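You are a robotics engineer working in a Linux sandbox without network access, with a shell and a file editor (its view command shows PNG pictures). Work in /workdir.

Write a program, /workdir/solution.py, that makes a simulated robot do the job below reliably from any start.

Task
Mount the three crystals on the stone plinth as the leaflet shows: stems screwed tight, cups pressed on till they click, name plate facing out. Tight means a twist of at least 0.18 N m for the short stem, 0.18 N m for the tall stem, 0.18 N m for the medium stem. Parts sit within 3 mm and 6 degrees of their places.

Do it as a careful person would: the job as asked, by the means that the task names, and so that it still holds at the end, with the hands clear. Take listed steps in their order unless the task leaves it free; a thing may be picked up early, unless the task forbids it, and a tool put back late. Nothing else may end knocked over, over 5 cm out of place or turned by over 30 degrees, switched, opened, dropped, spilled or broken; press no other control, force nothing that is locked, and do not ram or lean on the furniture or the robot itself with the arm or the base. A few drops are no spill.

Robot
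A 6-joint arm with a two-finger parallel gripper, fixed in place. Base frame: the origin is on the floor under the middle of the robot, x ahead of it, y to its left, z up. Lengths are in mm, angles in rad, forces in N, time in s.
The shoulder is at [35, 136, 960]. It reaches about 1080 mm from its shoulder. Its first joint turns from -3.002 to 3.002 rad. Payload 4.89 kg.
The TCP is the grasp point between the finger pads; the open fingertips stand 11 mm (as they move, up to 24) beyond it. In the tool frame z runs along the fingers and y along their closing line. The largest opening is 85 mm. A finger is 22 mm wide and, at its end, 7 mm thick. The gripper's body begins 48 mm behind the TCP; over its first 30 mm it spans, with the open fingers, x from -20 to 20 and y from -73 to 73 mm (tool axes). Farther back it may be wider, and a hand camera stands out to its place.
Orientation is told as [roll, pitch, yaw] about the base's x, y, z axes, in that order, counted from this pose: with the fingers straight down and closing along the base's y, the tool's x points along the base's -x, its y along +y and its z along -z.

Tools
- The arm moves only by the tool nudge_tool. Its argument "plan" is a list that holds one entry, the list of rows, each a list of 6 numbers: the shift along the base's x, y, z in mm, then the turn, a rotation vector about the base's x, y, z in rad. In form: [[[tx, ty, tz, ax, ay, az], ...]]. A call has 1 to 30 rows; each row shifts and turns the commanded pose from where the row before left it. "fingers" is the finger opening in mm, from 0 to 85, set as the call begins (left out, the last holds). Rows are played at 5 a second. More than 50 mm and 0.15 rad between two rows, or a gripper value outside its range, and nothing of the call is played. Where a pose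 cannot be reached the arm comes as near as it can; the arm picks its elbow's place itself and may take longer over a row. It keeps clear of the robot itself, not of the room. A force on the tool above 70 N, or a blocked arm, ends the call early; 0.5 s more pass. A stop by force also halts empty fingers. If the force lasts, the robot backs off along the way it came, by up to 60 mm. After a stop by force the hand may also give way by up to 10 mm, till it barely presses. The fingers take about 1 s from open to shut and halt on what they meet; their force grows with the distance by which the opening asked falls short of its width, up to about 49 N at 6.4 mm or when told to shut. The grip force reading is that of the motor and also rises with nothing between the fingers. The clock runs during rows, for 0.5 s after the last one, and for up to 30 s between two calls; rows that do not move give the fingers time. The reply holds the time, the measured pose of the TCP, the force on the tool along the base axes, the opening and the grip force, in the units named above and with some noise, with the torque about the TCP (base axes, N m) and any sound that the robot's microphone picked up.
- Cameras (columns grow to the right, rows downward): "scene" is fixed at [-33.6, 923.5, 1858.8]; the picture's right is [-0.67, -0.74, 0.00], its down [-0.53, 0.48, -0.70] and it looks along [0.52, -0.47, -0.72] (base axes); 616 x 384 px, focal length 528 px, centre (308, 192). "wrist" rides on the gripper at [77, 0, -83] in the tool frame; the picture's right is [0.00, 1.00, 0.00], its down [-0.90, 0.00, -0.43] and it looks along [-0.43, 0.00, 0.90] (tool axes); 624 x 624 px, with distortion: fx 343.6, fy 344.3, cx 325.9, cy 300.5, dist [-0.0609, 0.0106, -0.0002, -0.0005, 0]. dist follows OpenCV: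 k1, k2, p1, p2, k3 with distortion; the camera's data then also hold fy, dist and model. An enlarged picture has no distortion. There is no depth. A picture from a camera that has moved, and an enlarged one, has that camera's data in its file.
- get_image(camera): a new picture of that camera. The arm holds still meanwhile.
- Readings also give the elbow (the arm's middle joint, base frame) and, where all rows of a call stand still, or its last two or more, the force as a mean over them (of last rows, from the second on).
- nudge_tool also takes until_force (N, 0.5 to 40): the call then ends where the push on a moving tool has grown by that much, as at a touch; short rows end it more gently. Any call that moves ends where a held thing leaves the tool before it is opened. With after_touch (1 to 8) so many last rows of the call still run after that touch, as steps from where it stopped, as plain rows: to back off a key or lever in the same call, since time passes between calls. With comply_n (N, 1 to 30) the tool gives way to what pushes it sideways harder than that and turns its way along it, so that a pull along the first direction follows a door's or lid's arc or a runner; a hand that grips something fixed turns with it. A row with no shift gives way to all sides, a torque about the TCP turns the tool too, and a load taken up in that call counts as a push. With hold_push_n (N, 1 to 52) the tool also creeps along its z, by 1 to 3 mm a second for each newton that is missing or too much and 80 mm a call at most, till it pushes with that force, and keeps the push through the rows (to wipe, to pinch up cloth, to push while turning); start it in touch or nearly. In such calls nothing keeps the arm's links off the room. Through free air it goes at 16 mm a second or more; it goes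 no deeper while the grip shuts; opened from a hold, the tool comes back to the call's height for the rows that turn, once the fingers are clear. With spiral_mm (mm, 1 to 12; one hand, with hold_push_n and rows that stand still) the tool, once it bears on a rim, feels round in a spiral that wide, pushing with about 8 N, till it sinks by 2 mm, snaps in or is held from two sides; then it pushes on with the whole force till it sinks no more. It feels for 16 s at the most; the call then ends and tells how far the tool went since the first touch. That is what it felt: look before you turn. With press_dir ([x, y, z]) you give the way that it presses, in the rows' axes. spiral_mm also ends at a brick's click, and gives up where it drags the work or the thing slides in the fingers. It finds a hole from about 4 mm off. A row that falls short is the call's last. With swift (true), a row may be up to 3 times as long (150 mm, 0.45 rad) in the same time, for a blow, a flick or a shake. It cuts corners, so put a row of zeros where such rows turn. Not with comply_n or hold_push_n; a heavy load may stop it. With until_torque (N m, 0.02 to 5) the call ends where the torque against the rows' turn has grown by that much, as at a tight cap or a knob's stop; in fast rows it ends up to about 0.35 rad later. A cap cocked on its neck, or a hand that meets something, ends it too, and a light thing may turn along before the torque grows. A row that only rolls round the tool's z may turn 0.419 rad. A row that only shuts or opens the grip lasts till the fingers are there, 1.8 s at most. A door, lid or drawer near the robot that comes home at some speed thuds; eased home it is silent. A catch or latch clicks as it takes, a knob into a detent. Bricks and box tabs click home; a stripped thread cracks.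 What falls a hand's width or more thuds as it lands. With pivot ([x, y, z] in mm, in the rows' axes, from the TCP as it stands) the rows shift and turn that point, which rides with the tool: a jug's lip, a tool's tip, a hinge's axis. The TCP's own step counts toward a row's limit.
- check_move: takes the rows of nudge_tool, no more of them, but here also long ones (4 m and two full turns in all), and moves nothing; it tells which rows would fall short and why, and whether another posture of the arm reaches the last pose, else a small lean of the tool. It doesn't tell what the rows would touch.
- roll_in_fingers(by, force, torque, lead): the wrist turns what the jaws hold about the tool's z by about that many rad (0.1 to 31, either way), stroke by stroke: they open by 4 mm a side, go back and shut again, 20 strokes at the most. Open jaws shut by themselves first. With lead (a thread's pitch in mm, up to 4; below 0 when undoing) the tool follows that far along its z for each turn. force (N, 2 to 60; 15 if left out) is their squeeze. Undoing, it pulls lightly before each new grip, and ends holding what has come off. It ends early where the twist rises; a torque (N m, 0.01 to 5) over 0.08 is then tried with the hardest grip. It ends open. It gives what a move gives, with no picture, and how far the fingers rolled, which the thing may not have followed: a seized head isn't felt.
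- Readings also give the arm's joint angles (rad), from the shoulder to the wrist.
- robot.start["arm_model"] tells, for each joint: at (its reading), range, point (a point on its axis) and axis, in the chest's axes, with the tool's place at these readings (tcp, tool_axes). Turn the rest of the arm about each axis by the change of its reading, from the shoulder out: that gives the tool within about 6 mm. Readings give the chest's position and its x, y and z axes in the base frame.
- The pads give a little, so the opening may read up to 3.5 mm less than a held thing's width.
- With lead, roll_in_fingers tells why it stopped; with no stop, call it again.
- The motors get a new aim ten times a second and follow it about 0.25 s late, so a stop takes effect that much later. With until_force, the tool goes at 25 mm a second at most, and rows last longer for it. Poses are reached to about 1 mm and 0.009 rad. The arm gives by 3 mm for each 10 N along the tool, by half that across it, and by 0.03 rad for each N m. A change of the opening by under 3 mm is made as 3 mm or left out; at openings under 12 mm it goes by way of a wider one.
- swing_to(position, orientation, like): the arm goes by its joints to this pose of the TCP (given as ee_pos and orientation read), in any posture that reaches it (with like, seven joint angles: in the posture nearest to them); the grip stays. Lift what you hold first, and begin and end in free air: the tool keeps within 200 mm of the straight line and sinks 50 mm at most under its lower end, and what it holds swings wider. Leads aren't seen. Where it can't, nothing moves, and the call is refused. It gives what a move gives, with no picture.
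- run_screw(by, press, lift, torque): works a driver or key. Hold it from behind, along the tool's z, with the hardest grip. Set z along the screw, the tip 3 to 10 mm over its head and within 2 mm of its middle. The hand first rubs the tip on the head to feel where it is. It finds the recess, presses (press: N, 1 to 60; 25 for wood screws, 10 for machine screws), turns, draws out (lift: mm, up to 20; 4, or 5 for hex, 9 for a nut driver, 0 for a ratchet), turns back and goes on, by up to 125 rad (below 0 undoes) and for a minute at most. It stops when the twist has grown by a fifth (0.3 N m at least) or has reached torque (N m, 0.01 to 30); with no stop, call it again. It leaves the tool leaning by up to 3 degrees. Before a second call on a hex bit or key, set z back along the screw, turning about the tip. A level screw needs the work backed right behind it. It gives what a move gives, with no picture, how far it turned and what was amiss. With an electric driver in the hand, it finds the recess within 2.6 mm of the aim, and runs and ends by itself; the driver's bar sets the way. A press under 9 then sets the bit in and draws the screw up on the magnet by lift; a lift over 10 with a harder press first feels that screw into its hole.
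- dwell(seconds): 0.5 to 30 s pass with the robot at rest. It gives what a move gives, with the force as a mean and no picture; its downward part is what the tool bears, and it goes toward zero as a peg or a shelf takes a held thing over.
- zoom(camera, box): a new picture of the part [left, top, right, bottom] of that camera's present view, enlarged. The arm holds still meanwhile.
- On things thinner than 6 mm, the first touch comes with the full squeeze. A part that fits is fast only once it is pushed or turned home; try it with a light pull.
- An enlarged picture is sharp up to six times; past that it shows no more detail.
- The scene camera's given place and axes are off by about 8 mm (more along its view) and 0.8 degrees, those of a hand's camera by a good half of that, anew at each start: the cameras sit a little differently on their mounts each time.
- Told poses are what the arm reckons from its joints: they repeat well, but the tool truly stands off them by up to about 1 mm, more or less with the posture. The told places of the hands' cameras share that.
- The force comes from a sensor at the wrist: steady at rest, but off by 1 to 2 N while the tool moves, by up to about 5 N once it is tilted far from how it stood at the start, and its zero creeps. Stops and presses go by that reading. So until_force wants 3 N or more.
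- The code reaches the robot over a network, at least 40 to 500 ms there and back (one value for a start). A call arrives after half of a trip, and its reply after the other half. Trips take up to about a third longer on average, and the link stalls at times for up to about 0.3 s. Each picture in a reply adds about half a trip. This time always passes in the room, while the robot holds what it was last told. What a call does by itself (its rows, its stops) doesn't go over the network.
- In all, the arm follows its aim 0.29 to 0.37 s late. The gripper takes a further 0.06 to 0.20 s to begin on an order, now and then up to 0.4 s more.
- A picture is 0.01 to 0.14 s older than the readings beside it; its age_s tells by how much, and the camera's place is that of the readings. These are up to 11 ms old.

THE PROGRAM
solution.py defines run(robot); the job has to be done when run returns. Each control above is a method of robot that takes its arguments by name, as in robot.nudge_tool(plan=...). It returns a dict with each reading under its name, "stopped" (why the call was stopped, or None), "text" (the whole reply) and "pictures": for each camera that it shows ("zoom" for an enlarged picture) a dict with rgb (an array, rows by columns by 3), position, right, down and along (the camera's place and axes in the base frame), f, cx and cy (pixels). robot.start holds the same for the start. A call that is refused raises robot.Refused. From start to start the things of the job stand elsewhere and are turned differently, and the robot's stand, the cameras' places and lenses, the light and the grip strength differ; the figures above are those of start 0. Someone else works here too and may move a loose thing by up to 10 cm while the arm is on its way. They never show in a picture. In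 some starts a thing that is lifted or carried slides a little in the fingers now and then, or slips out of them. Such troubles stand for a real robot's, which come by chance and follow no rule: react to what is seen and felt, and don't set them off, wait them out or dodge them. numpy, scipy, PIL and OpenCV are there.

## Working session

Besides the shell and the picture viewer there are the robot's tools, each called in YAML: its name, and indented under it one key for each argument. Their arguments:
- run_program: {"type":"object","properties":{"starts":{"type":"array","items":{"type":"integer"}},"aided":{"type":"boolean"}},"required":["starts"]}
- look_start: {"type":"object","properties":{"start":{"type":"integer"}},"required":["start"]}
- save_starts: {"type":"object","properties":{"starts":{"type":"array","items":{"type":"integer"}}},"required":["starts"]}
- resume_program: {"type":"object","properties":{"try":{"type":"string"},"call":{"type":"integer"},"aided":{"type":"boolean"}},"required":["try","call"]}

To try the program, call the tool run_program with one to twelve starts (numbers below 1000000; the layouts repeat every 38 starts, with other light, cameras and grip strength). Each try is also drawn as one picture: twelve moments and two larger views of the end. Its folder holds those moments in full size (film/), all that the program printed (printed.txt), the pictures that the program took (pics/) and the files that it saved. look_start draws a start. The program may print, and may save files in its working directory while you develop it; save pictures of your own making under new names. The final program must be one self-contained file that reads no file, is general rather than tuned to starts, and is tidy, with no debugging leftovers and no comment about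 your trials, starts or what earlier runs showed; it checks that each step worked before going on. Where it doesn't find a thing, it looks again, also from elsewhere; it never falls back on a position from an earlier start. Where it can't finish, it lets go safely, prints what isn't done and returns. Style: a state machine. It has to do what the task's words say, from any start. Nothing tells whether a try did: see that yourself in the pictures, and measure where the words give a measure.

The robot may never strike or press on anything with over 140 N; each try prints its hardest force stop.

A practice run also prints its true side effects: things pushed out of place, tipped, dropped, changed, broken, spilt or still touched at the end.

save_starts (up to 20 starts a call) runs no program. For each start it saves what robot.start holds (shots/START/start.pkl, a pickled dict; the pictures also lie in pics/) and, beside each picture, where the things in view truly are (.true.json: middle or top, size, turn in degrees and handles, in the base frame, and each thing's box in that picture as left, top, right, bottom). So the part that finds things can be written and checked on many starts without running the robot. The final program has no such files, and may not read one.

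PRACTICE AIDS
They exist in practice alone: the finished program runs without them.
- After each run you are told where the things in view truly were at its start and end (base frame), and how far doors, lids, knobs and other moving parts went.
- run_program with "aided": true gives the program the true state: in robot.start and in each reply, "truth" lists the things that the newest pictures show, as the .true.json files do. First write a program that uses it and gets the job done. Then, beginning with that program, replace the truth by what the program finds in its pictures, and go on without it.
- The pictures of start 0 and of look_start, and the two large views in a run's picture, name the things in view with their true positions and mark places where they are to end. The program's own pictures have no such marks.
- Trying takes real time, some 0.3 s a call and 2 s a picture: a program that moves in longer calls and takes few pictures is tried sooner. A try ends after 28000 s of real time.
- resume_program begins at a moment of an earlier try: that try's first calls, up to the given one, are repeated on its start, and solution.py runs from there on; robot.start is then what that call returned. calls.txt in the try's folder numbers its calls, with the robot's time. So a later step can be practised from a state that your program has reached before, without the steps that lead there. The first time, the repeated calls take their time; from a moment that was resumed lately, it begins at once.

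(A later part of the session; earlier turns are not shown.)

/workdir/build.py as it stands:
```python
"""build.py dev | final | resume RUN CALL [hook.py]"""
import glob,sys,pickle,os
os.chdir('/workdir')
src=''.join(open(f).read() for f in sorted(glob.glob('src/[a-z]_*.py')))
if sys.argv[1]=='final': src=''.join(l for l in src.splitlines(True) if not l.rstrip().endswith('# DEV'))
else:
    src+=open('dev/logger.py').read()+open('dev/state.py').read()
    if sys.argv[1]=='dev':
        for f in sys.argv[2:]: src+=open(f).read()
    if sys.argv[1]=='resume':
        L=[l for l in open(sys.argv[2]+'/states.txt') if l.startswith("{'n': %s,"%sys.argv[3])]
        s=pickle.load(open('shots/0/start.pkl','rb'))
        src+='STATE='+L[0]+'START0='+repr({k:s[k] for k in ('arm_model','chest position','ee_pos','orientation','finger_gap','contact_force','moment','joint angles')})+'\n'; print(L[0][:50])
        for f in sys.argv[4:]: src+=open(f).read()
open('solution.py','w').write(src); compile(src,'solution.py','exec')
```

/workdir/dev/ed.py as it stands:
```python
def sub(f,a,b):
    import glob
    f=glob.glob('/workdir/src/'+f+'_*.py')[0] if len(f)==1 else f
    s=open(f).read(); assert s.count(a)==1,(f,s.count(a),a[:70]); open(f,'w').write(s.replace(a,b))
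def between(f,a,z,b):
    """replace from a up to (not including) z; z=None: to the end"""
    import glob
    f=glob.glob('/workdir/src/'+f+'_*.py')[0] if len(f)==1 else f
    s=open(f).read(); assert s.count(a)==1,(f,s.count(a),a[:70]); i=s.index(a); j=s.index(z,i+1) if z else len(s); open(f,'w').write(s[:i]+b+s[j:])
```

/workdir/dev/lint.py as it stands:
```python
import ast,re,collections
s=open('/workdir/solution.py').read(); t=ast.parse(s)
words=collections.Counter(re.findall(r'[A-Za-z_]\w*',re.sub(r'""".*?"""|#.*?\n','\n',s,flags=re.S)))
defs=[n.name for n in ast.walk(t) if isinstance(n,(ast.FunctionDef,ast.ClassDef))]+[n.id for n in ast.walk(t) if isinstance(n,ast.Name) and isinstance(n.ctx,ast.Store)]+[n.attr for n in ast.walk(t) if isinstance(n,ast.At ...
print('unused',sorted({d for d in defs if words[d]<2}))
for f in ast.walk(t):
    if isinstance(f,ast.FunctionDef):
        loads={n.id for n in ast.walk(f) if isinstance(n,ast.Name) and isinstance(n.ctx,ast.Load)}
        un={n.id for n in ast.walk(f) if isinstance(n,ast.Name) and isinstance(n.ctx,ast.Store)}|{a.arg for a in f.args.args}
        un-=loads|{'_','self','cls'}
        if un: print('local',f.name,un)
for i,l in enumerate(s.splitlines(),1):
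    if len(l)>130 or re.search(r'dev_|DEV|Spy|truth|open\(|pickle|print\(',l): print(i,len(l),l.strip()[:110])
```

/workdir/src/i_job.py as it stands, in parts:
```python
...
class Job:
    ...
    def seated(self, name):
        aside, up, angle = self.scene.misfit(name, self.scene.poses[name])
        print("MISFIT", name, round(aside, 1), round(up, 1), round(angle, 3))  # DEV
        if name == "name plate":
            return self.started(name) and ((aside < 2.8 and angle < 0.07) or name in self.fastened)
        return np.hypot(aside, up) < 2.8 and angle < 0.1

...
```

```bash
cd /workdir && for s in 91 97 55 58 68 85; do echo "== $s"; grep -h "INSPECT name\|Setback\|LEANED\|Mounted\|MISFIT name\|Not done\|complete\|CRASH\|MOVE name" runs/051_start$s/log.txt | cut -c1-130; done
```

```text
== 91
Setback: the step plate left the fingers.
Setback: the step plate had to be pushed clear.
Mounted: step plate.
INSPECT name plate 0.87 [-0.  -0.2 -0.2] err[0.4,0.7,0.1] tilt 0/0 yaw+0.4
INSPECT name plate 0.89 [-0.1 -0.1  0.2] err[0.3,0.6,0.2] tilt 0/0 yaw+0.5
INSPECT name plate 0.81 [-0.2  0.2  0.4] err[0.3,0.9,0.4] tilt 0/0 yaw+0.6
MISFIT name plate 320.3 -24.2 0.069
MISFIT name plate 320.3 -24.2 0.069
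MOVE name plate True w 3 slant 0 open 19 merit 19.2 [686. 298. 774.] 1.0
INSPECT name plate 0.86 [ 0.1  0.2 -0.1] err[0.6,0.5,0.1] tilt 0/0 yaw+0.7
INSPECT name plate 0.86 [-0.1 -0.   0.2] err[0.5,0.5,0.3] tilt 0/0 yaw+0.7
INSPECT name plate 0.9 [-0.1 -0.  -0. ] err[0.4,0.4,0.1] tilt 0/0 yaw+0.5
LEANED
INSPECT name plate 0.79 [-2.7  0.8 -0.2] err[-1.2,1.0,-0.0] tilt 0/6 yaw+0.4
INSPECT name plate 0.83 [-2.7  0.2  0.1] err[-1.2,0.5,0.3] tilt 0/6 yaw+0.4
Setback: dev.
INSPECT name plate 0.82 [-3.   0.3  0.3] err[-1.5,0.5,0.5] tilt 0/6 yaw+0.4
MISFIT name plate 3.0 0.3 0.0
MISFIT name plate 3.4 0.2 0.0
MOVE name plate True w 3 slant 0 open 19 merit 19.6 [687. 298. 774.] 1.0
INSPECT name plate 0.8 [-0.6 -0.1 -0. ] err[0.1,0.4,0.3] tilt 0/0 yaw+0.4
MISFIT name plate 0.8 -0.0 0.001
MISFIT name plate 0.8 -0.0 0.001
Mounted: name plate.
The crystal stand is complete.
== 97
Mounted: step plate.
INSPECT name plate 0.9 [-0.2 -0.5  0.2] err[-0.1,-0.6,-0.9] tilt 0/0 yaw+0.2
INSPECT name plate 0.89 [-0.1  0.2  0.2] err[-0.2,-0.4,-0.7] tilt 0/0 yaw+0.3
INSPECT name plate 0.85 [-0.2  0.3  0.4] err[-0.4,-0.3,-0.5] tilt 0/0 yaw+0.4
MISFIT name plate 265.5 -23.8 0.376
MISFIT name plate 265.5 -23.8 0.376
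MOVE name plate True w 3 slant 0 open 19 merit 19.3 [ 684. -340.  773.] 1.0
INSPECT name plate 0.91 [0.1 0.2 0.4] err[-0.0,-0.5,-0.7] tilt 0/0 yaw+0.4
INSPECT name plate 0.9 [ 0.  -0.1  0.1] err[-0.0,-0.5,-0.6] tilt 0/0 yaw+0.4
INSPECT name plate 0.82 [ 0.3  0.  -1.4] err[0.3,-0.4,-2.1] tilt 0/0 yaw+0.5
LEANED
INSPECT name plate 0.84 [ 1.9 -1.6  1. ] err[0.9,-1.3,-0.1] tilt 0/6 yaw-0.3
INSPECT name plate 0.84 [-2.7  2.7  1.2] err[-1.3,1.0,-0.2] tilt 12/6 yaw-0.3
Setback: dev.
INSPECT name plate 0.85 [-2.9  2.9  1.1] err[-1.3,1.1,-0.4] tilt 13/6 yaw-0.4
MISFIT name plate 4.1 1.1 0.227
MISFIT name plate 3.9 0.5 0.227
MOVE name plate True w 3 slant 0 open 19 merit 19.2 [ 684. -339.  773.] 1.0
INSPECT name plate 0.9 [ 0.1 -0.3 -0.2] err[0.0,-0.4,-0.7] tilt 0/0 yaw-0.1
MISFIT name plate 0.2 -0.2 0.003
MISFIT name plate 0.2 -0.2 0.003
Mounted: name plate.
The crystal stand is complete.
== 55
Mounted: step plate.
INSPECT name plate 0.76 [-0.8 -0.4 -0.4] err[-2.3,0.5,-0.5] tilt 0/0 yaw+0.3
INSPECT name plate 0.72 [ 0.4 -0.3 -3.4] err[-1.9,0.2,-3.9] tilt 0/0 yaw+0.2
INSPECT name plate 0.79 [ 0.8 -0.2 -1. ] err[-1.6,0.3,-1.5] tilt 0/0 yaw+0.3
MISFIT name plate 322.0 -24.4 0.374
MISFIT name plate 322.0 -24.4 0.374
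MOVE name plate True w 3 slant 0 open 19 merit 19.3 [723.  68. 774.] 1.0
Setback: the name plate left the fingers.
INSPECT name plate 0.69 [-0.2 -1.3  0.7] err[-2.3,-0.3,0.4] tilt 110/103 yaw-0.2
INSPECT name plate 0.67 [-0.  -0.1  0.4] err[-2.4,-0.4,0.7] tilt 110/103 yaw-0.4
INSPECT name plate 0.67 [-0.2  0.7  0.5] err[-2.5,0.3,0.9] tilt 109/103 yaw-0.3
LEANED
INSPECT name plate 0.06 [ 0.9 -0.2  6.9] err[-86.6,340.9,48.7] tilt 6/103 yaw+33.7
Setback: the name plate is not where it was.
INSPECT name plate 0.69 [ 0.5 -0.4  0.4] err[-2.2,0.4,0.8] tilt 109/103 yaw-0.4
MISFIT name plate 339.7 -21.1 1.999
MISFIT name plate 339.7 -21.1 1.999
MOVE name plate False w 30 slant 0 open 33.6 merit 6.7 [875. -68. 741.] 0.0
Setback: the fingers did not close on the name plate.
INSPECT name plate 0.73 [-4.6  7.5  2.4] err[-2.2,-0.6,0.7] tilt 115/110 yaw-0.4
MISFIT name plate 331.3 -18.8 2.068
MISFIT name plate 331.3 -18.8 2.068
Setback: the name plate had to be pushed clear.
INSPECT name plate 0.01 [-7.  -1.9 -5. ] err[-37.0,-56.1,5.2] tilt 105/90 yaw-0.1
Setback: the name plate is not where it was.
INSPECT name plate 0.61 [-1.8  0.9 -2.3] err[-1.8,0.2,2.4] tilt 102/90 yaw+0.1
MISFIT name plate 338.5 -27.3 1.825
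MISFIT name plate 338.5 -27.3 1.825
Setback: the name plate had to be pushed clear.
INSPECT name plate 0.46 [ 4.   5.8 -0.2] err[11.0,20.0,2.2] tilt 102/90 yaw+0.3
MISFIT name plate 322.4 -27.5 1.826
MISFIT name plate 322.4 -27.5 1.826
Setback: there is no way to take the name plate.
INSPECT name plate 0.61 [-0.4 -1.3 -0.6] err[-1.7,-0.8,4.0] tilt 109/90 yaw+0.1
MISFIT name plate 339.8 -24.0 1.934
MISFIT name plate 339.8 -24.0 1.934
Setback: there is no way to take the name plate.
INSPECT name plate 0.68 [-0.4 -0.2 -1. ] err[-1.9,0.0,-0.4] tilt 91/90 yaw+0.2
MISFIT name plate 338.4 -33.1 1.626
MISFIT name plate 338.4 -33.1 1.626
Setback: the name plate had to be pushed clear.
INSPECT name plate 0.76 [ 2.  -0.7  0.1] err[-1.4,-0.8,-0.8] tilt 92/90 yaw+0.6
MISFIT name plate 398.3 -33.0 1.655
MISFIT name plate 398.3 -33.0 1.655
MOVE name plate False w 30 slant 30 open 46 merit 0.4 [ 795. -218.  795.] 0.0
INSPECT name plate 0.68 [-1.2  0.9 -0.1] err[-1.6,-0.4,-1.3] tilt 90/90 yaw-149.9
MISFIT name plate 295.5 19.8 1.782
MISFIT name plate 295.5 19.8 1.782
MOVE name plate False w 3 slant 60 open 19 merit 7.0 [910. -29. 740.] 1.0
INSPECT name plate 0.66 [-0.3  2.4  0.2] err[-1.3,-1.3,-1.6] tilt 0/0 yaw+0.4
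MISFIT name plate 209.8 -35.5 0.186
MISFIT name plate 209.8 -35.5 0.186
MOVE name plate True w 3 slant 0 open 19 merit 19.2 [723.  68. 774.] 1.0
INSPECT name plate 0.76 [ 0.2  0.4 -0.9] err[-0.9,-0.3,-1.1] tilt 0/0 yaw-0.1
MISFIT name plate 0.4 -0.9 0.002
MISFIT name plate 0.4 -0.9 0.002
Mounted: name plate.
The crystal stand is complete.
== 58
Mounted: step plate.
INSPECT name plate 0.78 [ 2.5 -1.4 -2.6] err[2.6,-2.6,-2.8] tilt 0/0 yaw-0.2
INSPECT name plate 0.88 [-2.3  1.5  2.6] err[0.3,-1.1,-0.2] tilt 0/0 yaw-0.2
INSPECT name plate 0.88 [-2.7  1.2  2.7] err[-0.0,-1.4,-0.1] tilt 0/0 yaw-0.0
MISFIT name plate 215.2 -26.6 0.348
MISFIT name plate 215.2 -26.6 0.348
MOVE name plate True w 3 slant 0 open 19 merit 19.5 [727. 184. 774.] 1.0
Setback: the name plate is no longer where it was.
INSPECT name plate 0.88 [-2.8  1.3  2.5] err[-0.2,-1.3,-0.3] tilt 0/0 yaw-0.1
INSPECT name plate 0.86 [ 0.3  0.1 -0.1] err[0.1,-1.2,-0.4] tilt 0/0 yaw-0.1
INSPECT name plate 0.89 [-0.   0.   0.3] err[-0.2,-1.3,-0.1] tilt 0/0 yaw-0.0
LEANED
INSPECT name plate 0.31 [  9.8   4.9 -13.1] err[-34.3,211.5,9.4] tilt 23/0 yaw+19.6
Setback: the name plate is not where it was.
INSPECT name plate 0.86 [-0.5  0.   0.5] err[-0.4,-1.2,0.2] tilt 0/0 yaw+0.0
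MISFIT name plate 213.2 -23.5 0.344
MISFIT name plate 213.2 -23.5 0.344
MOVE name plate True w 3 slant 0 open 19 merit 18.8 [727. 184. 774.] 1.0
INSPECT name plate 0.86 [ 0.5 -0.3  0.4] err[0.1,-1.7,0.2] tilt 0/0 yaw-0.4
MISFIT name plate 0.6 0.4 0.002
MISFIT name plate 0.6 0.4 0.002
Mounted: name plate.
The crystal stand is complete.
== 68
Mounted: step plate.
INSPECT name plate 0.88 [-0.1 -0.1  0.8] err[-0.9,0.7,-0.5] tilt 0/0 yaw+0.5
INSPECT name plate 0.91 [ 0.3 -0.2 -0.3] err[-0.6,0.5,-0.7] tilt 0/0 yaw+0.4
INSPECT name plate 0.88 [ 0.3 -0.2  0. ] err[-0.6,0.5,-0.4] tilt 0/0 yaw+0.5
MISFIT name plate 277.8 -23.2 0.271
MISFIT name plate 277.8 -23.2 0.271
MOVE name plate True w 3 slant 0 open 19 merit 19.7 [840.  23. 773.] 1.0
INSPECT name plate 0.89 [ 0.6 -0.4  0.5] err[-0.6,0.1,-0.8] tilt 0/0 yaw+0.1
INSPECT name plate 0.85 [-0.1  0.1  0.1] err[-0.8,0.2,-0.8] tilt 0/0 yaw+0.0
INSPECT name plate 0.9 [ 0.1  0.2 -0.2] err[-0.6,0.3,-1.0] tilt 0/0 yaw+0.0
LEANED
INSPECT name plate 0.83 [-2.  -1.2 -2. ] err[-0.7,0.1,-3.8] tilt 14/6 yaw+0.2
INSPECT name plate 0.85 [-3.6 -1.1  1. ] err[-2.6,0.2,-0.7] tilt 13/6 yaw-0.0
Setback: dev.
INSPECT name plate 0.85 [-3.2 -1.3  0.7] err[-2.1,0.1,-1.0] tilt 13/6 yaw-0.0
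MISFIT name plate 3.5 0.7 0.228
MISFIT name plate 3.6 0.6 0.228
MOVE name plate True w 3 slant 0 open 19 merit 19.7 [840.  22. 773.] 1.0
INSPECT name plate 0.92 [0.2 0.  0.4] err[-0.9,0.1,-0.8] tilt 0/0 yaw+0.0
MISFIT name plate 0.5 0.4 0.0
MISFIT name plate 0.5 0.4 0.0
Mounted: name plate.
The crystal stand is complete.
== 85
Mounted: step plate.
INSPECT name plate 0.87 [ 0.5 -0.2 -0.3] err[0.7,-0.5,-0.3] tilt 0/0 yaw-0.1
INSPECT name plate 0.87 [-0.2  0.2  0.3] err[0.5,-0.3,0.1] tilt 0/0 yaw-0.1
INSPECT name plate 0.87 [-0.3 -0.   0.9] err[0.4,-0.5,0.6] tilt 0/0 yaw+0.0
MISFIT name plate 311.2 -24.3 3.14
MISFIT name plate 311.2 -24.3 3.14
MOVE name plate True w 3 slant 0 open 19 merit 18.4 [864. 320. 774.] 1.0
INSPECT name plate 0.87 [ 0.6 -0.1  0.1] err[0.8,-0.4,0.2] tilt 0/0 yaw-0.1
INSPECT name plate 0.87 [-0.2  0.2  0.1] err[0.5,-0.3,0.3] tilt 0/0 yaw-0.1
INSPECT name plate 0.89 [-0.2 -0.1  0.1] err[0.5,-0.5,0.2] tilt 0/0 yaw-0.1
LEANED
INSPECT name plate 0.8 [ 2.8 -0.1  0.2] err[2.0,-0.5,0.3] tilt 0/6 yaw-0.1
INSPECT name plate 0.8 [-3.7 -0.5  0.9] err[-1.2,-0.8,0.6] tilt 13/6 yaw-0.1
Setback: dev.
INSPECT name plate 0.87 [ 2.5 -0.1  0.2] err[1.7,-0.5,0.2] tilt 0/6 yaw+0.0
MISFIT name plate 2.6 0.2 0.001
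MISFIT name plate 2.6 0.2 0.001
Mounted: name plate.
The crystal stand is complete.
```

```bash
cd /workdir && python - <<'EOF'
exec(open('/workdir/dev/ed.py').read())
sub('i','((aside < 2.8 and angle < 0.07) or','((aside < 2.0 and angle < 0.07) or')
EOF
python build.py final && python dev/lint.py; python build.py dev && rm -rf runs/04[4-7]_*/pics && cat sm.sh
```

```text
unused ['__matmul__']
local colour_from {'eye'}
local outline {'eye'}
2582 45 print(f"Setback: {trouble}.")
2659 38 print(f"Mounted: {name}.")
2820 96 print(f"Not done: {', '.join(undone)}." if undone else "The crystal stand is complete.")
# sm.sh RUNPREFIX : one-line summaries
for d in /workdir/runs/$1*; do echo "--- $(basename $d): $(grep -c '^Mounted' $d/log.txt) mounted; $(tail -1 $d/log.txt | cut -c1-60)"; grep -n '^Setback' $d/log.txt | sed 's/Setback: //; s/the //g' | awk -F: '{if($2==p){c++}else{if(p)print l":" p (c>1?" x"c:"");p=$2;l=$1;c=1}}END{if(p)print l":" p (c>1?" x"c:"")}' | cut -c1-110 | head -${2:-30}; tail -3 $d/printed.txt | cut -c1-200; done
```

run_program:
  starts: [99,108,109,110,111,112,113,114,115,116]
  aided: true

```text
start 99: the program ran to its end; ended at 1861 s after 797 calls; force stops 0; side effects: none; picture: runs/052_start99/film.png
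truly, at the start (base frame, mm): stone plinth middle [794.0, -84.0, 764.0], turned 90.0 degrees; step plate middle [579.0, -76.0, 761.0], turned -70.0 degrees; name plate middle [825.0, -366.0, 765.0], turned -81.0 degrees; rose quartz ball middle [545.0, -245.0, 764.0], turned 29.0 degrees; amethyst point middle [809.0, -258.0, 751.0], turned 26.0 degrees; selenite tower middle [573.0, -322.0, 774.0], turned -29.0 degrees; short stem middle [850.0, 233.0, 753.0], turned -45.0 degrees; claw cup middle [602.0, 141.0, 767.0], turned -113.0 degrees; tall stem middle [680.0, -76.0, 753.0], turned -94.0 degrees; deep cup middle [753.0, 264.0, 756.0], turned 90.0 degrees; medium stem middle [641.0, 315.0, 753.0], turned -167.0 degrees; wide cup middle [687.0, 24.0, 750.0], turned -79.0 degrees; peg board middle [661.0, 148.0, 749.0], turned -90.0 degrees; plate rest middle [579.0, -76.0, 749.0], turned -70.0 degrees
truly, at the end (base frame, mm): stone plinth middle [794.0, -84.0, 764.0], turned 89.0 degrees; step plate middle [780.0, -84.0, 776.0], turned -91.0 degrees; name plate middle [830.0, -84.0, 789.0], turned 89.0 degrees; rose quartz ball middle [779.0, -164.0, 864.0], turned 43.0 degrees; amethyst point middle [780.0, -84.0, 931.0], turned 29.0 degrees; selenite tower middle [781.0, -4.0, 897.0], turned 8.0 degrees; short stem middle [779.0, -164.0, 806.0], turned 97.0 degrees; claw cup middle [779.0, -164.0, 841.0], turned -136.0 degrees; tall stem middle [780.0, -84.0, 833.0], turned 113.0 degrees; deep cup middle [780.0, -84.0, 895.0], turned 14.0 degrees; medium stem middle [781.0, -4.0, 818.0], turned 140.0 degrees; wide cup middle [781.0, -4.0, 860.0], turned -59.0 degrees; peg board middle [661.0, 148.0, 749.0], turned -90.0 degrees; plate rest middle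 [579.0, -76.0, 749.0], turned -70.0 degrees

start 108: the program ran to its end; ended at 1404 s after 674 calls; force stops 0; side effects: none; picture: runs/052_start108/film.png
truly, at the start (base frame, mm): stone plinth middle [750.0, 191.0, 764.0], turned 85.0 degrees; step plate middle [562.0, 266.0, 761.0], turned -111.0 degrees; name plate middle [765.0, -25.0, 765.0], turned -90.0 degrees; rose quartz ball middle [614.0, -168.0, 764.0], turned -126.0 degrees; amethyst point middle [814.0, 19.0, 778.0], turned -92.0 degrees; selenite tower middle [643.0, 106.0, 774.0], turned 123.0 degrees; short stem middle [680.0, 417.0, 753.0], turned 60.0 degrees; claw cup middle [844.0, 522.0, 767.0], turned -70.0 degrees; tall stem middle [877.0, 375.0, 753.0], turned -152.0 degrees; deep cup middle [684.0, 381.0, 756.0], turned 158.0 degrees; medium stem middle [641.0, 602.0, 753.0], turned 161.0 degrees; wide cup middle [611.0, 487.0, 750.0], turned 80.0 degrees; crystal board middle [690.0, -25.0, 749.0], turned -90.0 degrees
truly, at the end (base frame, mm): stone plinth middle [750.0, 191.0, 764.0], turned 85.0 degrees; step plate middle [736.0, 192.0, 776.0], turned -95.0 degrees; name plate middle [786.0, 188.0, 789.0], turned 85.0 degrees; rose quartz ball middle [729.0, 112.0, 864.0], turned -101.0 degrees; amethyst point middle [736.0, 192.0, 931.0], turned -95.0 degrees; selenite tower middle [743.0, 272.0, 897.0], turned 127.0 degrees; short stem middle [729.0, 112.0, 806.0], turned 72.0 degrees; tall stem middle [736.0, 192.0, 833.0], turned 137.0 degrees; deep cup middle [736.0, 192.0, 895.0], turned 138.0 degrees; medium stem middle [743.0, 272.0, 818.0], turned 150.0 degrees; wide cup middle [743.0, 272.0, 860.0], turned 93.0 degrees; plate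 rest middle [562.0, 266.0, 749.0], turned -111.0 degrees; crystal stand leaflet middle [1003.0, -11.0, 873.0], turned -105.0 degrees; crystal board middle [691.0, -25.0, 749.0], turned -90.0 degrees; peg board middle [810.0, 510.0, 749.0], turned -112.0 degrees

start 109: the program ran to its end; ended at 1646 s after 760 calls; force stops 0; side effects: none; picture: runs/052_start109/film.png
truly, at the start (base frame, mm): stone plinth middle [536.0, -471.0, 764.0], turned -135.0 degrees; step plate middle [435.0, -416.0, 761.0], turned -142.0 degrees; name plate middle [354.0, -620.0, 765.0], turned -125.0 degrees; rose quartz ball middle [170.0, -713.0, 764.0], turned 38.0 degrees; amethyst point middle [311.0, -817.0, 778.0], turned -142.0 degrees; selenite tower middle [535.0, -636.0, 774.0], turned -43.0 degrees; short stem middle [824.0, -230.0, 753.0], turned 143.0 degrees; claw cup middle [717.0, -148.0, 757.0], turned 177.0 degrees; tall stem middle [519.0, -217.0, 753.0], turned 147.0 degrees; deep cup middle [586.0, -251.0, 766.0], turned -124.0 degrees; medium stem middle [646.0, -317.0, 763.0], turned -117.0 degrees; wide cup middle [660.0, -529.0, 750.0], turned -8.0 degrees; plate rest middle [435.0, -416.0, 749.0], turned -142.0 degrees; peg board middle [689.0, -286.0, 749.0], turned -135.0 degrees; crystal board middle [293.0, -576.0, 749.0], turned -125.0 degrees
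truly, at the end (base frame, mm): stone plinth middle [536.0, -470.0, 764.0], turned -135.0 degrees; step plate middle [546.0, -481.0, 776.0], turned -135.0 degrees; name plate middle [510.0, -445.0, 789.0], turned -135.0 degrees; rose quartz ball middle [602.0, -424.0, 864.0], turned 82.0 degrees; amethyst point middle [546.0, -481.0, 931.0], turned -118.0 degrees; selenite tower middle [488.0, -537.0, 897.0], turned -37.0 degrees; short stem middle [602.0, -424.0, 806.0], turned -103.0 degrees; tall stem middle [546.0, -480.0, 833.0], turned 57.0 degrees; deep cup middle [546.0, -480.0, 895.0], turned -142.0 degrees; medium stem middle [489.0, -537.0, 818.0], turned 57.0 degrees; wide cup middle [489.0, -537.0, 860.0], turned -24.0 degrees; plate rest middle [435.0, -416.0, 749.0], turned -142.0 degrees; peg board middle [689.0, -286.0, 749.0], turned -135.0 degrees; crystal board middle [293.0, -576.0, 749.0], turned -125.0 degrees

start 110: the program ran to its end; ended at 1532 s after 694 calls; force stops 0; side effects: none; picture: runs/052_start110/film.png
truly, at the start (base frame, mm): stone plinth middle [462.0, -601.0, 764.0], turned -162.0 degrees; step plate middle [369.0, -467.0, 761.0], turned -136.0 degrees; name plate middle [311.0, -771.0, 765.0], turned -135.0 degrees; rose quartz ball middle [364.0, -807.0, 764.0], turned -25.0 degrees; amethyst point middle [237.0, -689.0, 788.0], turned 147.0 degrees; selenite tower middle [195.0, -820.0, 774.0], turned 179.0 degrees; short stem middle [333.0, -387.0, 753.0], turned 69.0 degrees; claw cup middle [742.0, -597.0, 757.0], turned 120.0 degrees; tall stem middle [588.0, -319.0, 763.0], turned -33.0 degrees; deep cup middle [810.0, -374.0, 756.0], turned -68.0 degrees; medium stem middle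 [479.0, -314.0, 753.0], turned 135.0 degrees; wide cup middle [610.0, -194.0, 750.0], turned 85.0 degrees; plate rest middle [369.0, -467.0, 749.0], turned -136.0 degrees; crystal board middle [258.0, -718.0, 749.0], turned -135.0 degrees
truly, at the end (base frame, mm): stone plinth middle [464.0, -603.0, 764.0], turned -163.0 degrees; step plate middle [468.0, -617.0, 776.0], turned -162.0 degrees; name plate middle [453.0, -569.0, 789.0], turned -162.0 degrees; rose quartz ball middle [544.0, -592.0, 864.0], turned -8.0 degrees; amethyst point middle [469.0, -616.0, 931.0], turned 123.0 degrees; selenite tower middle [392.0, -640.0, 897.0], turned -155.0 degrees; short stem middle [544.0, -592.0, 806.0], turned -138.0 degrees; claw cup middle [544.0, -592.0, 841.0], turned 138.0 degrees; tall stem middle [468.0, -616.0, 833.0], turned 102.0 degrees; deep cup middle [468.0, -616.0, 895.0], turned -99.0 degrees; medium stem middle [392.0, -640.0, 818.0], turned 138.0 degrees; wide cup middle [392.0, -640.0, 860.0], turned 40.0 degrees; plate rest middle [369.0, -467.0, 749.0], turned -136.0 degrees; crystal board middle [258.0, -718.0, 749.0], turned -135.0 degrees

start 111: the program ran to its end; ended at 1525 s after 741 calls; force stops 0; side effects: none; picture: runs/052_start111/film.png
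truly, at the start (base frame, mm): stone plinth middle [779.0, 202.0, 764.0], turned 78.0 degrees; step plate middle [596.0, 158.0, 761.0], turned -64.0 degrees; name plate middle [724.0, -56.0, 765.0], turned -86.0 degrees; rose quartz ball middle [780.0, -189.0, 764.0], turned 8.0 degrees; amethyst point middle [851.0, -149.0, 778.0], turned 152.0 degrees; selenite tower middle [811.0, -14.0, 774.0], turned 165.0 degrees; short stem middle [676.0, 499.0, 763.0], turned -117.0 degrees; claw cup middle [610.0, 332.0, 757.0], turned 179.0 degrees; tall stem middle [731.0, 532.0, 753.0], turned 84.0 degrees; deep cup middle [817.0, 468.0, 766.0], turned -145.0 degrees; medium stem middle [693.0, 563.0, 753.0], turned 77.0 degrees; wide cup middle [810.0, 409.0, 760.0], turned -150.0 degrees; crystal board middle [649.0, -61.0, 749.0], turned -86.0 degrees
truly, at the end (base frame, mm): stone plinth middle [778.0, 201.0, 764.0], turned 77.0 degrees; step plate middle [764.0, 204.0, 776.0], turned -103.0 degrees; name plate middle [812.0, 193.0, 789.0], turned 77.0 degrees; rose quartz ball middle [746.0, 126.0, 864.0], turned 38.0 degrees; amethyst point middle [763.0, 204.0, 931.0], turned 140.0 degrees; selenite tower middle [782.0, 282.0, 897.0], turned -174.0 degrees; short stem middle [746.0, 126.0, 806.0], turned -29.0 degrees; claw cup middle [746.0, 126.0, 841.0], turned 138.0 degrees; tall stem middle [764.0, 204.0, 833.0], turned 44.0 degrees; deep cup middle [764.0, 204.0, 895.0], turned -159.0 degrees; medium stem middle [782.0, 282.0, 818.0], turned 103.0 degrees; wide cup middle [782.0, 282.0, 860.0], turned -127.0 degrees; crystal board middle [649.0, -61.0, 749.0], turned -86.0 degrees

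start 112: the program ran to its end; ended at 1676 s after 780 calls; force stops 0; side effects: none; picture: runs/052_start112/film.png
truly, at the start (base frame, mm): stone plinth middle [896.0, 271.0, 764.0], turned 90.0 degrees; step plate middle [661.0, 276.0, 761.0], turned -83.0 degrees; name plate middle [865.0, 25.0, 765.0], turned -90.0 degrees; rose quartz ball middle [809.0, -114.0, 764.0], turned -137.0 degrees; amethyst point middle [717.0, -93.0, 778.0], turned -22.0 degrees; selenite tower middle [792.0, 200.0, 774.0], turned 89.0 degrees; short stem middle [873.0, 512.0, 760.0], turned -17.0 degrees; claw cup middle [738.0, 436.0, 757.0], turned -71.0 degrees; tall stem middle [801.0, 346.0, 753.0], turned -96.0 degrees; deep cup middle [715.0, 558.0, 766.0], turned -32.0 degrees; medium stem middle [717.0, 279.0, 753.0], turned -106.0 degrees; wide cup middle [952.0, 455.0, 750.0], turned 1.0 degrees
truly, at the end (base frame, mm): stone plinth middle [885.0, 268.0, 764.0], turned 91.0 degrees; step plate middle [870.0, 267.0, 776.0], turned -89.0 degrees; name plate middle [921.0, 268.0, 789.0], turned 91.0 degrees; rose quartz ball middle [872.0, 187.0, 864.0], turned -17.0 degrees; amethyst point middle [871.0, 268.0, 931.0], turned 16.0 degrees; selenite tower middle [870.0, 347.0, 897.0], turned 95.0 degrees; short stem middle [872.0, 187.0, 806.0], turned 168.0 degrees; claw cup middle [872.0, 187.0, 841.0], turned -89.0 degrees; tall stem middle [871.0, 267.0, 833.0], turned 82.0 degrees; deep cup middle [871.0, 267.0, 895.0], turned -53.0 degrees; medium stem middle [870.0, 347.0, 818.0], turned 132.0 degrees; wide cup middle [870.0, 347.0, 860.0], turned -14.0 degrees

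start 113: the program ran to its end; ended at 1489 s after 745 calls; force stops 0; side effects: none; picture: runs/052_start113/film.png
truly, at the start (base frame, mm): stone plinth middle [777.0, 266.0, 764.0], turned -80.0 degrees; step plate middle [630.0, 281.0, 761.0], turned -104.0 degrees; name plate middle [839.0, 43.0, 765.0], turned -89.0 degrees; rose quartz ball middle [583.0, 121.0, 764.0], turned -79.0 degrees; amethyst point middle [872.0, -95.0, 778.0], turned 128.0 degrees; selenite tower middle [791.0, 88.0, 784.0], turned 10.0 degrees; short stem middle [771.0, 516.0, 763.0], turned 155.0 degrees; claw cup middle [638.0, 678.0, 757.0], turned 27.0 degrees; tall stem middle [729.0, 590.0, 759.0], turned 132.0 degrees; deep cup middle [584.0, 503.0, 756.0], turned 56.0 degrees; medium stem middle [910.0, 418.0, 753.0], turned 30.0 degrees; wide cup middle [991.0, 483.0, 750.0], turned 30.0 degrees
truly, at the end (base frame, mm): stone plinth middle [777.0, 267.0, 764.0], turned -80.0 degrees; step plate middle [791.0, 270.0, 776.0], turned -80.0 degrees; name plate middle [742.0, 261.0, 789.0], turned -80.0 degrees; rose quartz ball middle [778.0, 348.0, 864.0], turned -55.0 degrees; amethyst point middle [791.0, 269.0, 931.0], turned 176.0 degrees; selenite tower middle [804.0, 190.0, 897.0], turned 20.0 degrees; short stem middle [778.0, 348.0, 806.0], turned 120.0 degrees; claw cup middle [778.0, 348.0, 841.0], turned 10.0 degrees; tall stem middle [791.0, 269.0, 833.0], turned -129.0 degrees; deep cup middle [791.0, 269.0, 895.0], turned -13.0 degrees; medium stem middle [805.0, 190.0, 818.0], turned -117.0 degrees; wide cup middle [805.0, 190.0, 860.0], turned 6.0 degrees

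start 114: the program ran to its end; ended at 1923 s after 934 calls; force stops 0; side effects: none; picture: runs/052_start114/film.png
truly, at the start (base frame, mm): stone plinth middle [781.0, 266.0, 764.0], turned -83.0 degrees; step plate middle [639.0, 263.0, 761.0], turned -68.0 degrees; name plate middle [812.0, 29.0, 765.0], turned -89.0 degrees; rose quartz ball middle [650.0, -35.0, 774.0], turned 91.0 degrees; amethyst point middle [842.0, -109.0, 778.0], turned 43.0 degrees; selenite tower middle [881.0, -93.0, 759.0], turned 24.0 degrees; short stem middle [577.0, 424.0, 753.0], turned -108.0 degrees; claw cup middle [599.0, 521.0, 757.0], turned 3.0 degrees; tall stem middle [827.0, 667.0, 753.0], turned 146.0 degrees; deep cup middle [744.0, 437.0, 756.0], turned 179.0 degrees; medium stem middle [698.0, 657.0, 753.0], turned -166.0 degrees; wide cup middle [833.0, 535.0, 760.0], turned -66.0 degrees
truly, at the end (base frame, mm): stone plinth middle [781.0, 266.0, 764.0], turned -83.0 degrees; step plate middle [795.0, 269.0, 776.0], turned -83.0 degrees; name plate middle [745.0, 262.0, 789.0], turned -83.0 degrees; rose quartz ball middle [785.0, 348.0, 864.0], turned 129.0 degrees; amethyst point middle [795.0, 269.0, 931.0], turned 37.0 degrees; selenite tower middle [804.0, 189.0, 897.0], turned -72.0 degrees; short stem middle [785.0, 348.0, 806.0], turned -132.0 degrees; claw cup middle [785.0, 348.0, 841.0], turned -7.0 degrees; tall stem middle [795.0, 268.0, 833.0], turned 43.0 degrees; deep cup middle [795.0, 268.0, 895.0], turned -167.0 degrees; medium stem middle [805.0, 189.0, 818.0], turned -42.0 degrees; wide cup middle [805.0, 189.0, 860.0], turned -84.0 degrees

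start 115: the program ran to its end; ended at 1716 s after 862 calls; force stops 0; side effects: none; picture: runs/052_start115/film.png
truly, at the start (base frame, mm): stone plinth middle [676.0, -386.0, 764.0], turned 46.0 degrees; step plate middle [582.0, -258.0, 761.0], turned -102.0 degrees; name plate middle [479.0, -532.0, 765.0], turned -130.0 degrees; rose quartz ball middle [467.0, -361.0, 764.0], turned -110.0 degrees; amethyst point middle [748.0, -444.0, 778.0], turned -89.0 degrees; selenite tower middle [558.0, -613.0, 774.0], turned 133.0 degrees; short stem middle [625.0, -95.0, 753.0], turned 19.0 degrees; claw cup middle [848.0, -297.0, 767.0], turned -62.0 degrees; tall stem middle [873.0, -400.0, 754.0], turned 59.0 degrees; deep cup middle [875.0, -32.0, 756.0], turned -98.0 degrees; medium stem middle [962.0, -373.0, 753.0], turned -63.0 degrees; wide cup middle [760.0, -101.0, 750.0], turned 116.0 degrees; plate rest middle [582.0, -258.0, 749.0], turned -102.0 degrees
truly, at the end (base frame, mm): stone plinth middle [676.0, -386.0, 764.0], turned 46.0 degrees; step plate middle [666.0, -375.0, 776.0], turned -134.0 degrees; name plate middle [702.0, -410.0, 789.0], turned 46.0 degrees; rose quartz ball middle [611.0, -434.0, 864.0], turned -109.0 degrees; amethyst point middle [666.0, -376.0, 931.0], turned -58.0 degrees; selenite tower middle [722.0, -318.0, 897.0], turned 163.0 degrees; short stem middle [611.0, -434.0, 806.0], turned 86.0 degrees; tall stem middle [666.0, -376.0, 833.0], turned 150.0 degrees; deep cup middle [666.0, -376.0, 895.0], turned -136.0 degrees; medium stem middle [721.0, -318.0, 818.0], turned 18.0 degrees; wide cup middle [721.0, -318.0, 860.0], turned 96.0 degrees; plate rest middle [570.0, -247.0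, 749.0], turned -113.0 degrees

start 116: the program ran to its end; ended at 1472 s after 778 calls; force stops 0; side effects: none; picture: runs/052_start116/film.png
truly, at the start (base frame, mm): stone plinth middle [719.0, -49.0, 764.0], turned -104.0 degrees; step plate middle [554.0, -17.0, 761.0], turned -78.0 degrees; name plate middle [811.0, -343.0, 765.0], turned -84.0 degrees; rose quartz ball middle [553.0, -275.0, 764.0], turned 80.0 degrees; amethyst point middle [760.0, -232.0, 778.0], turned -55.0 degrees; selenite tower middle [742.0, -400.0, 784.0], turned -161.0 degrees; short stem middle [545.0, 266.0, 753.0], turned 130.0 degrees; claw cup middle [878.0, -154.0, 757.0], turned -30.0 degrees; tall stem middle [659.0, 274.0, 759.0], turned 175.0 degrees; deep cup middle [930.0, 56.0, 756.0], turned -19.0 degrees; medium stem middle [755.0, 188.0, 763.0], turned -117.0 degrees; wide cup middle [848.0, 306.0, 750.0], turned 161.0 degrees; plate rest middle [554.0, -17.0, 749.0], turned -78.0 degrees; crystal board middle [737.0, -351.0, 749.0], turned -84.0 degrees
truly, at the end (base frame, mm): stone plinth middle [719.0, -49.0, 764.0], turned -104.0 degrees; step plate middle [732.0, -52.0, 776.0], turned -104.0 degrees; name plate middle [684.0, -40.0, 789.0], turned -105.0 degrees; rose quartz ball middle [752.0, 25.0, 864.0], turned 126.0 degrees; amethyst point middle [732.0, -53.0, 931.0], turned -44.0 degrees; selenite tower middle [712.0, -130.0, 897.0], turned -145.0 degrees; short stem middle [752.0, 25.0, 806.0], turned 114.0 degrees; claw cup middle [752.0, 25.0, 841.0], turned -29.0 degrees; tall stem middle [732.0, -52.0, 833.0], turned 134.0 degrees; deep cup middle [732.0, -52.0, 895.0], turned -30.0 degrees; medium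 stem middle [712.0, -130.0, 818.0], turned 128.0 degrees; wide cup middle [712.0, -130.0, 860.0], turned 135.0 degrees; plate rest middle [554.0, -17.0, 749.0], turned -78.0 degrees; crystal board middle [737.0, -351.0, 749.0], turned -84.0 degrees
```

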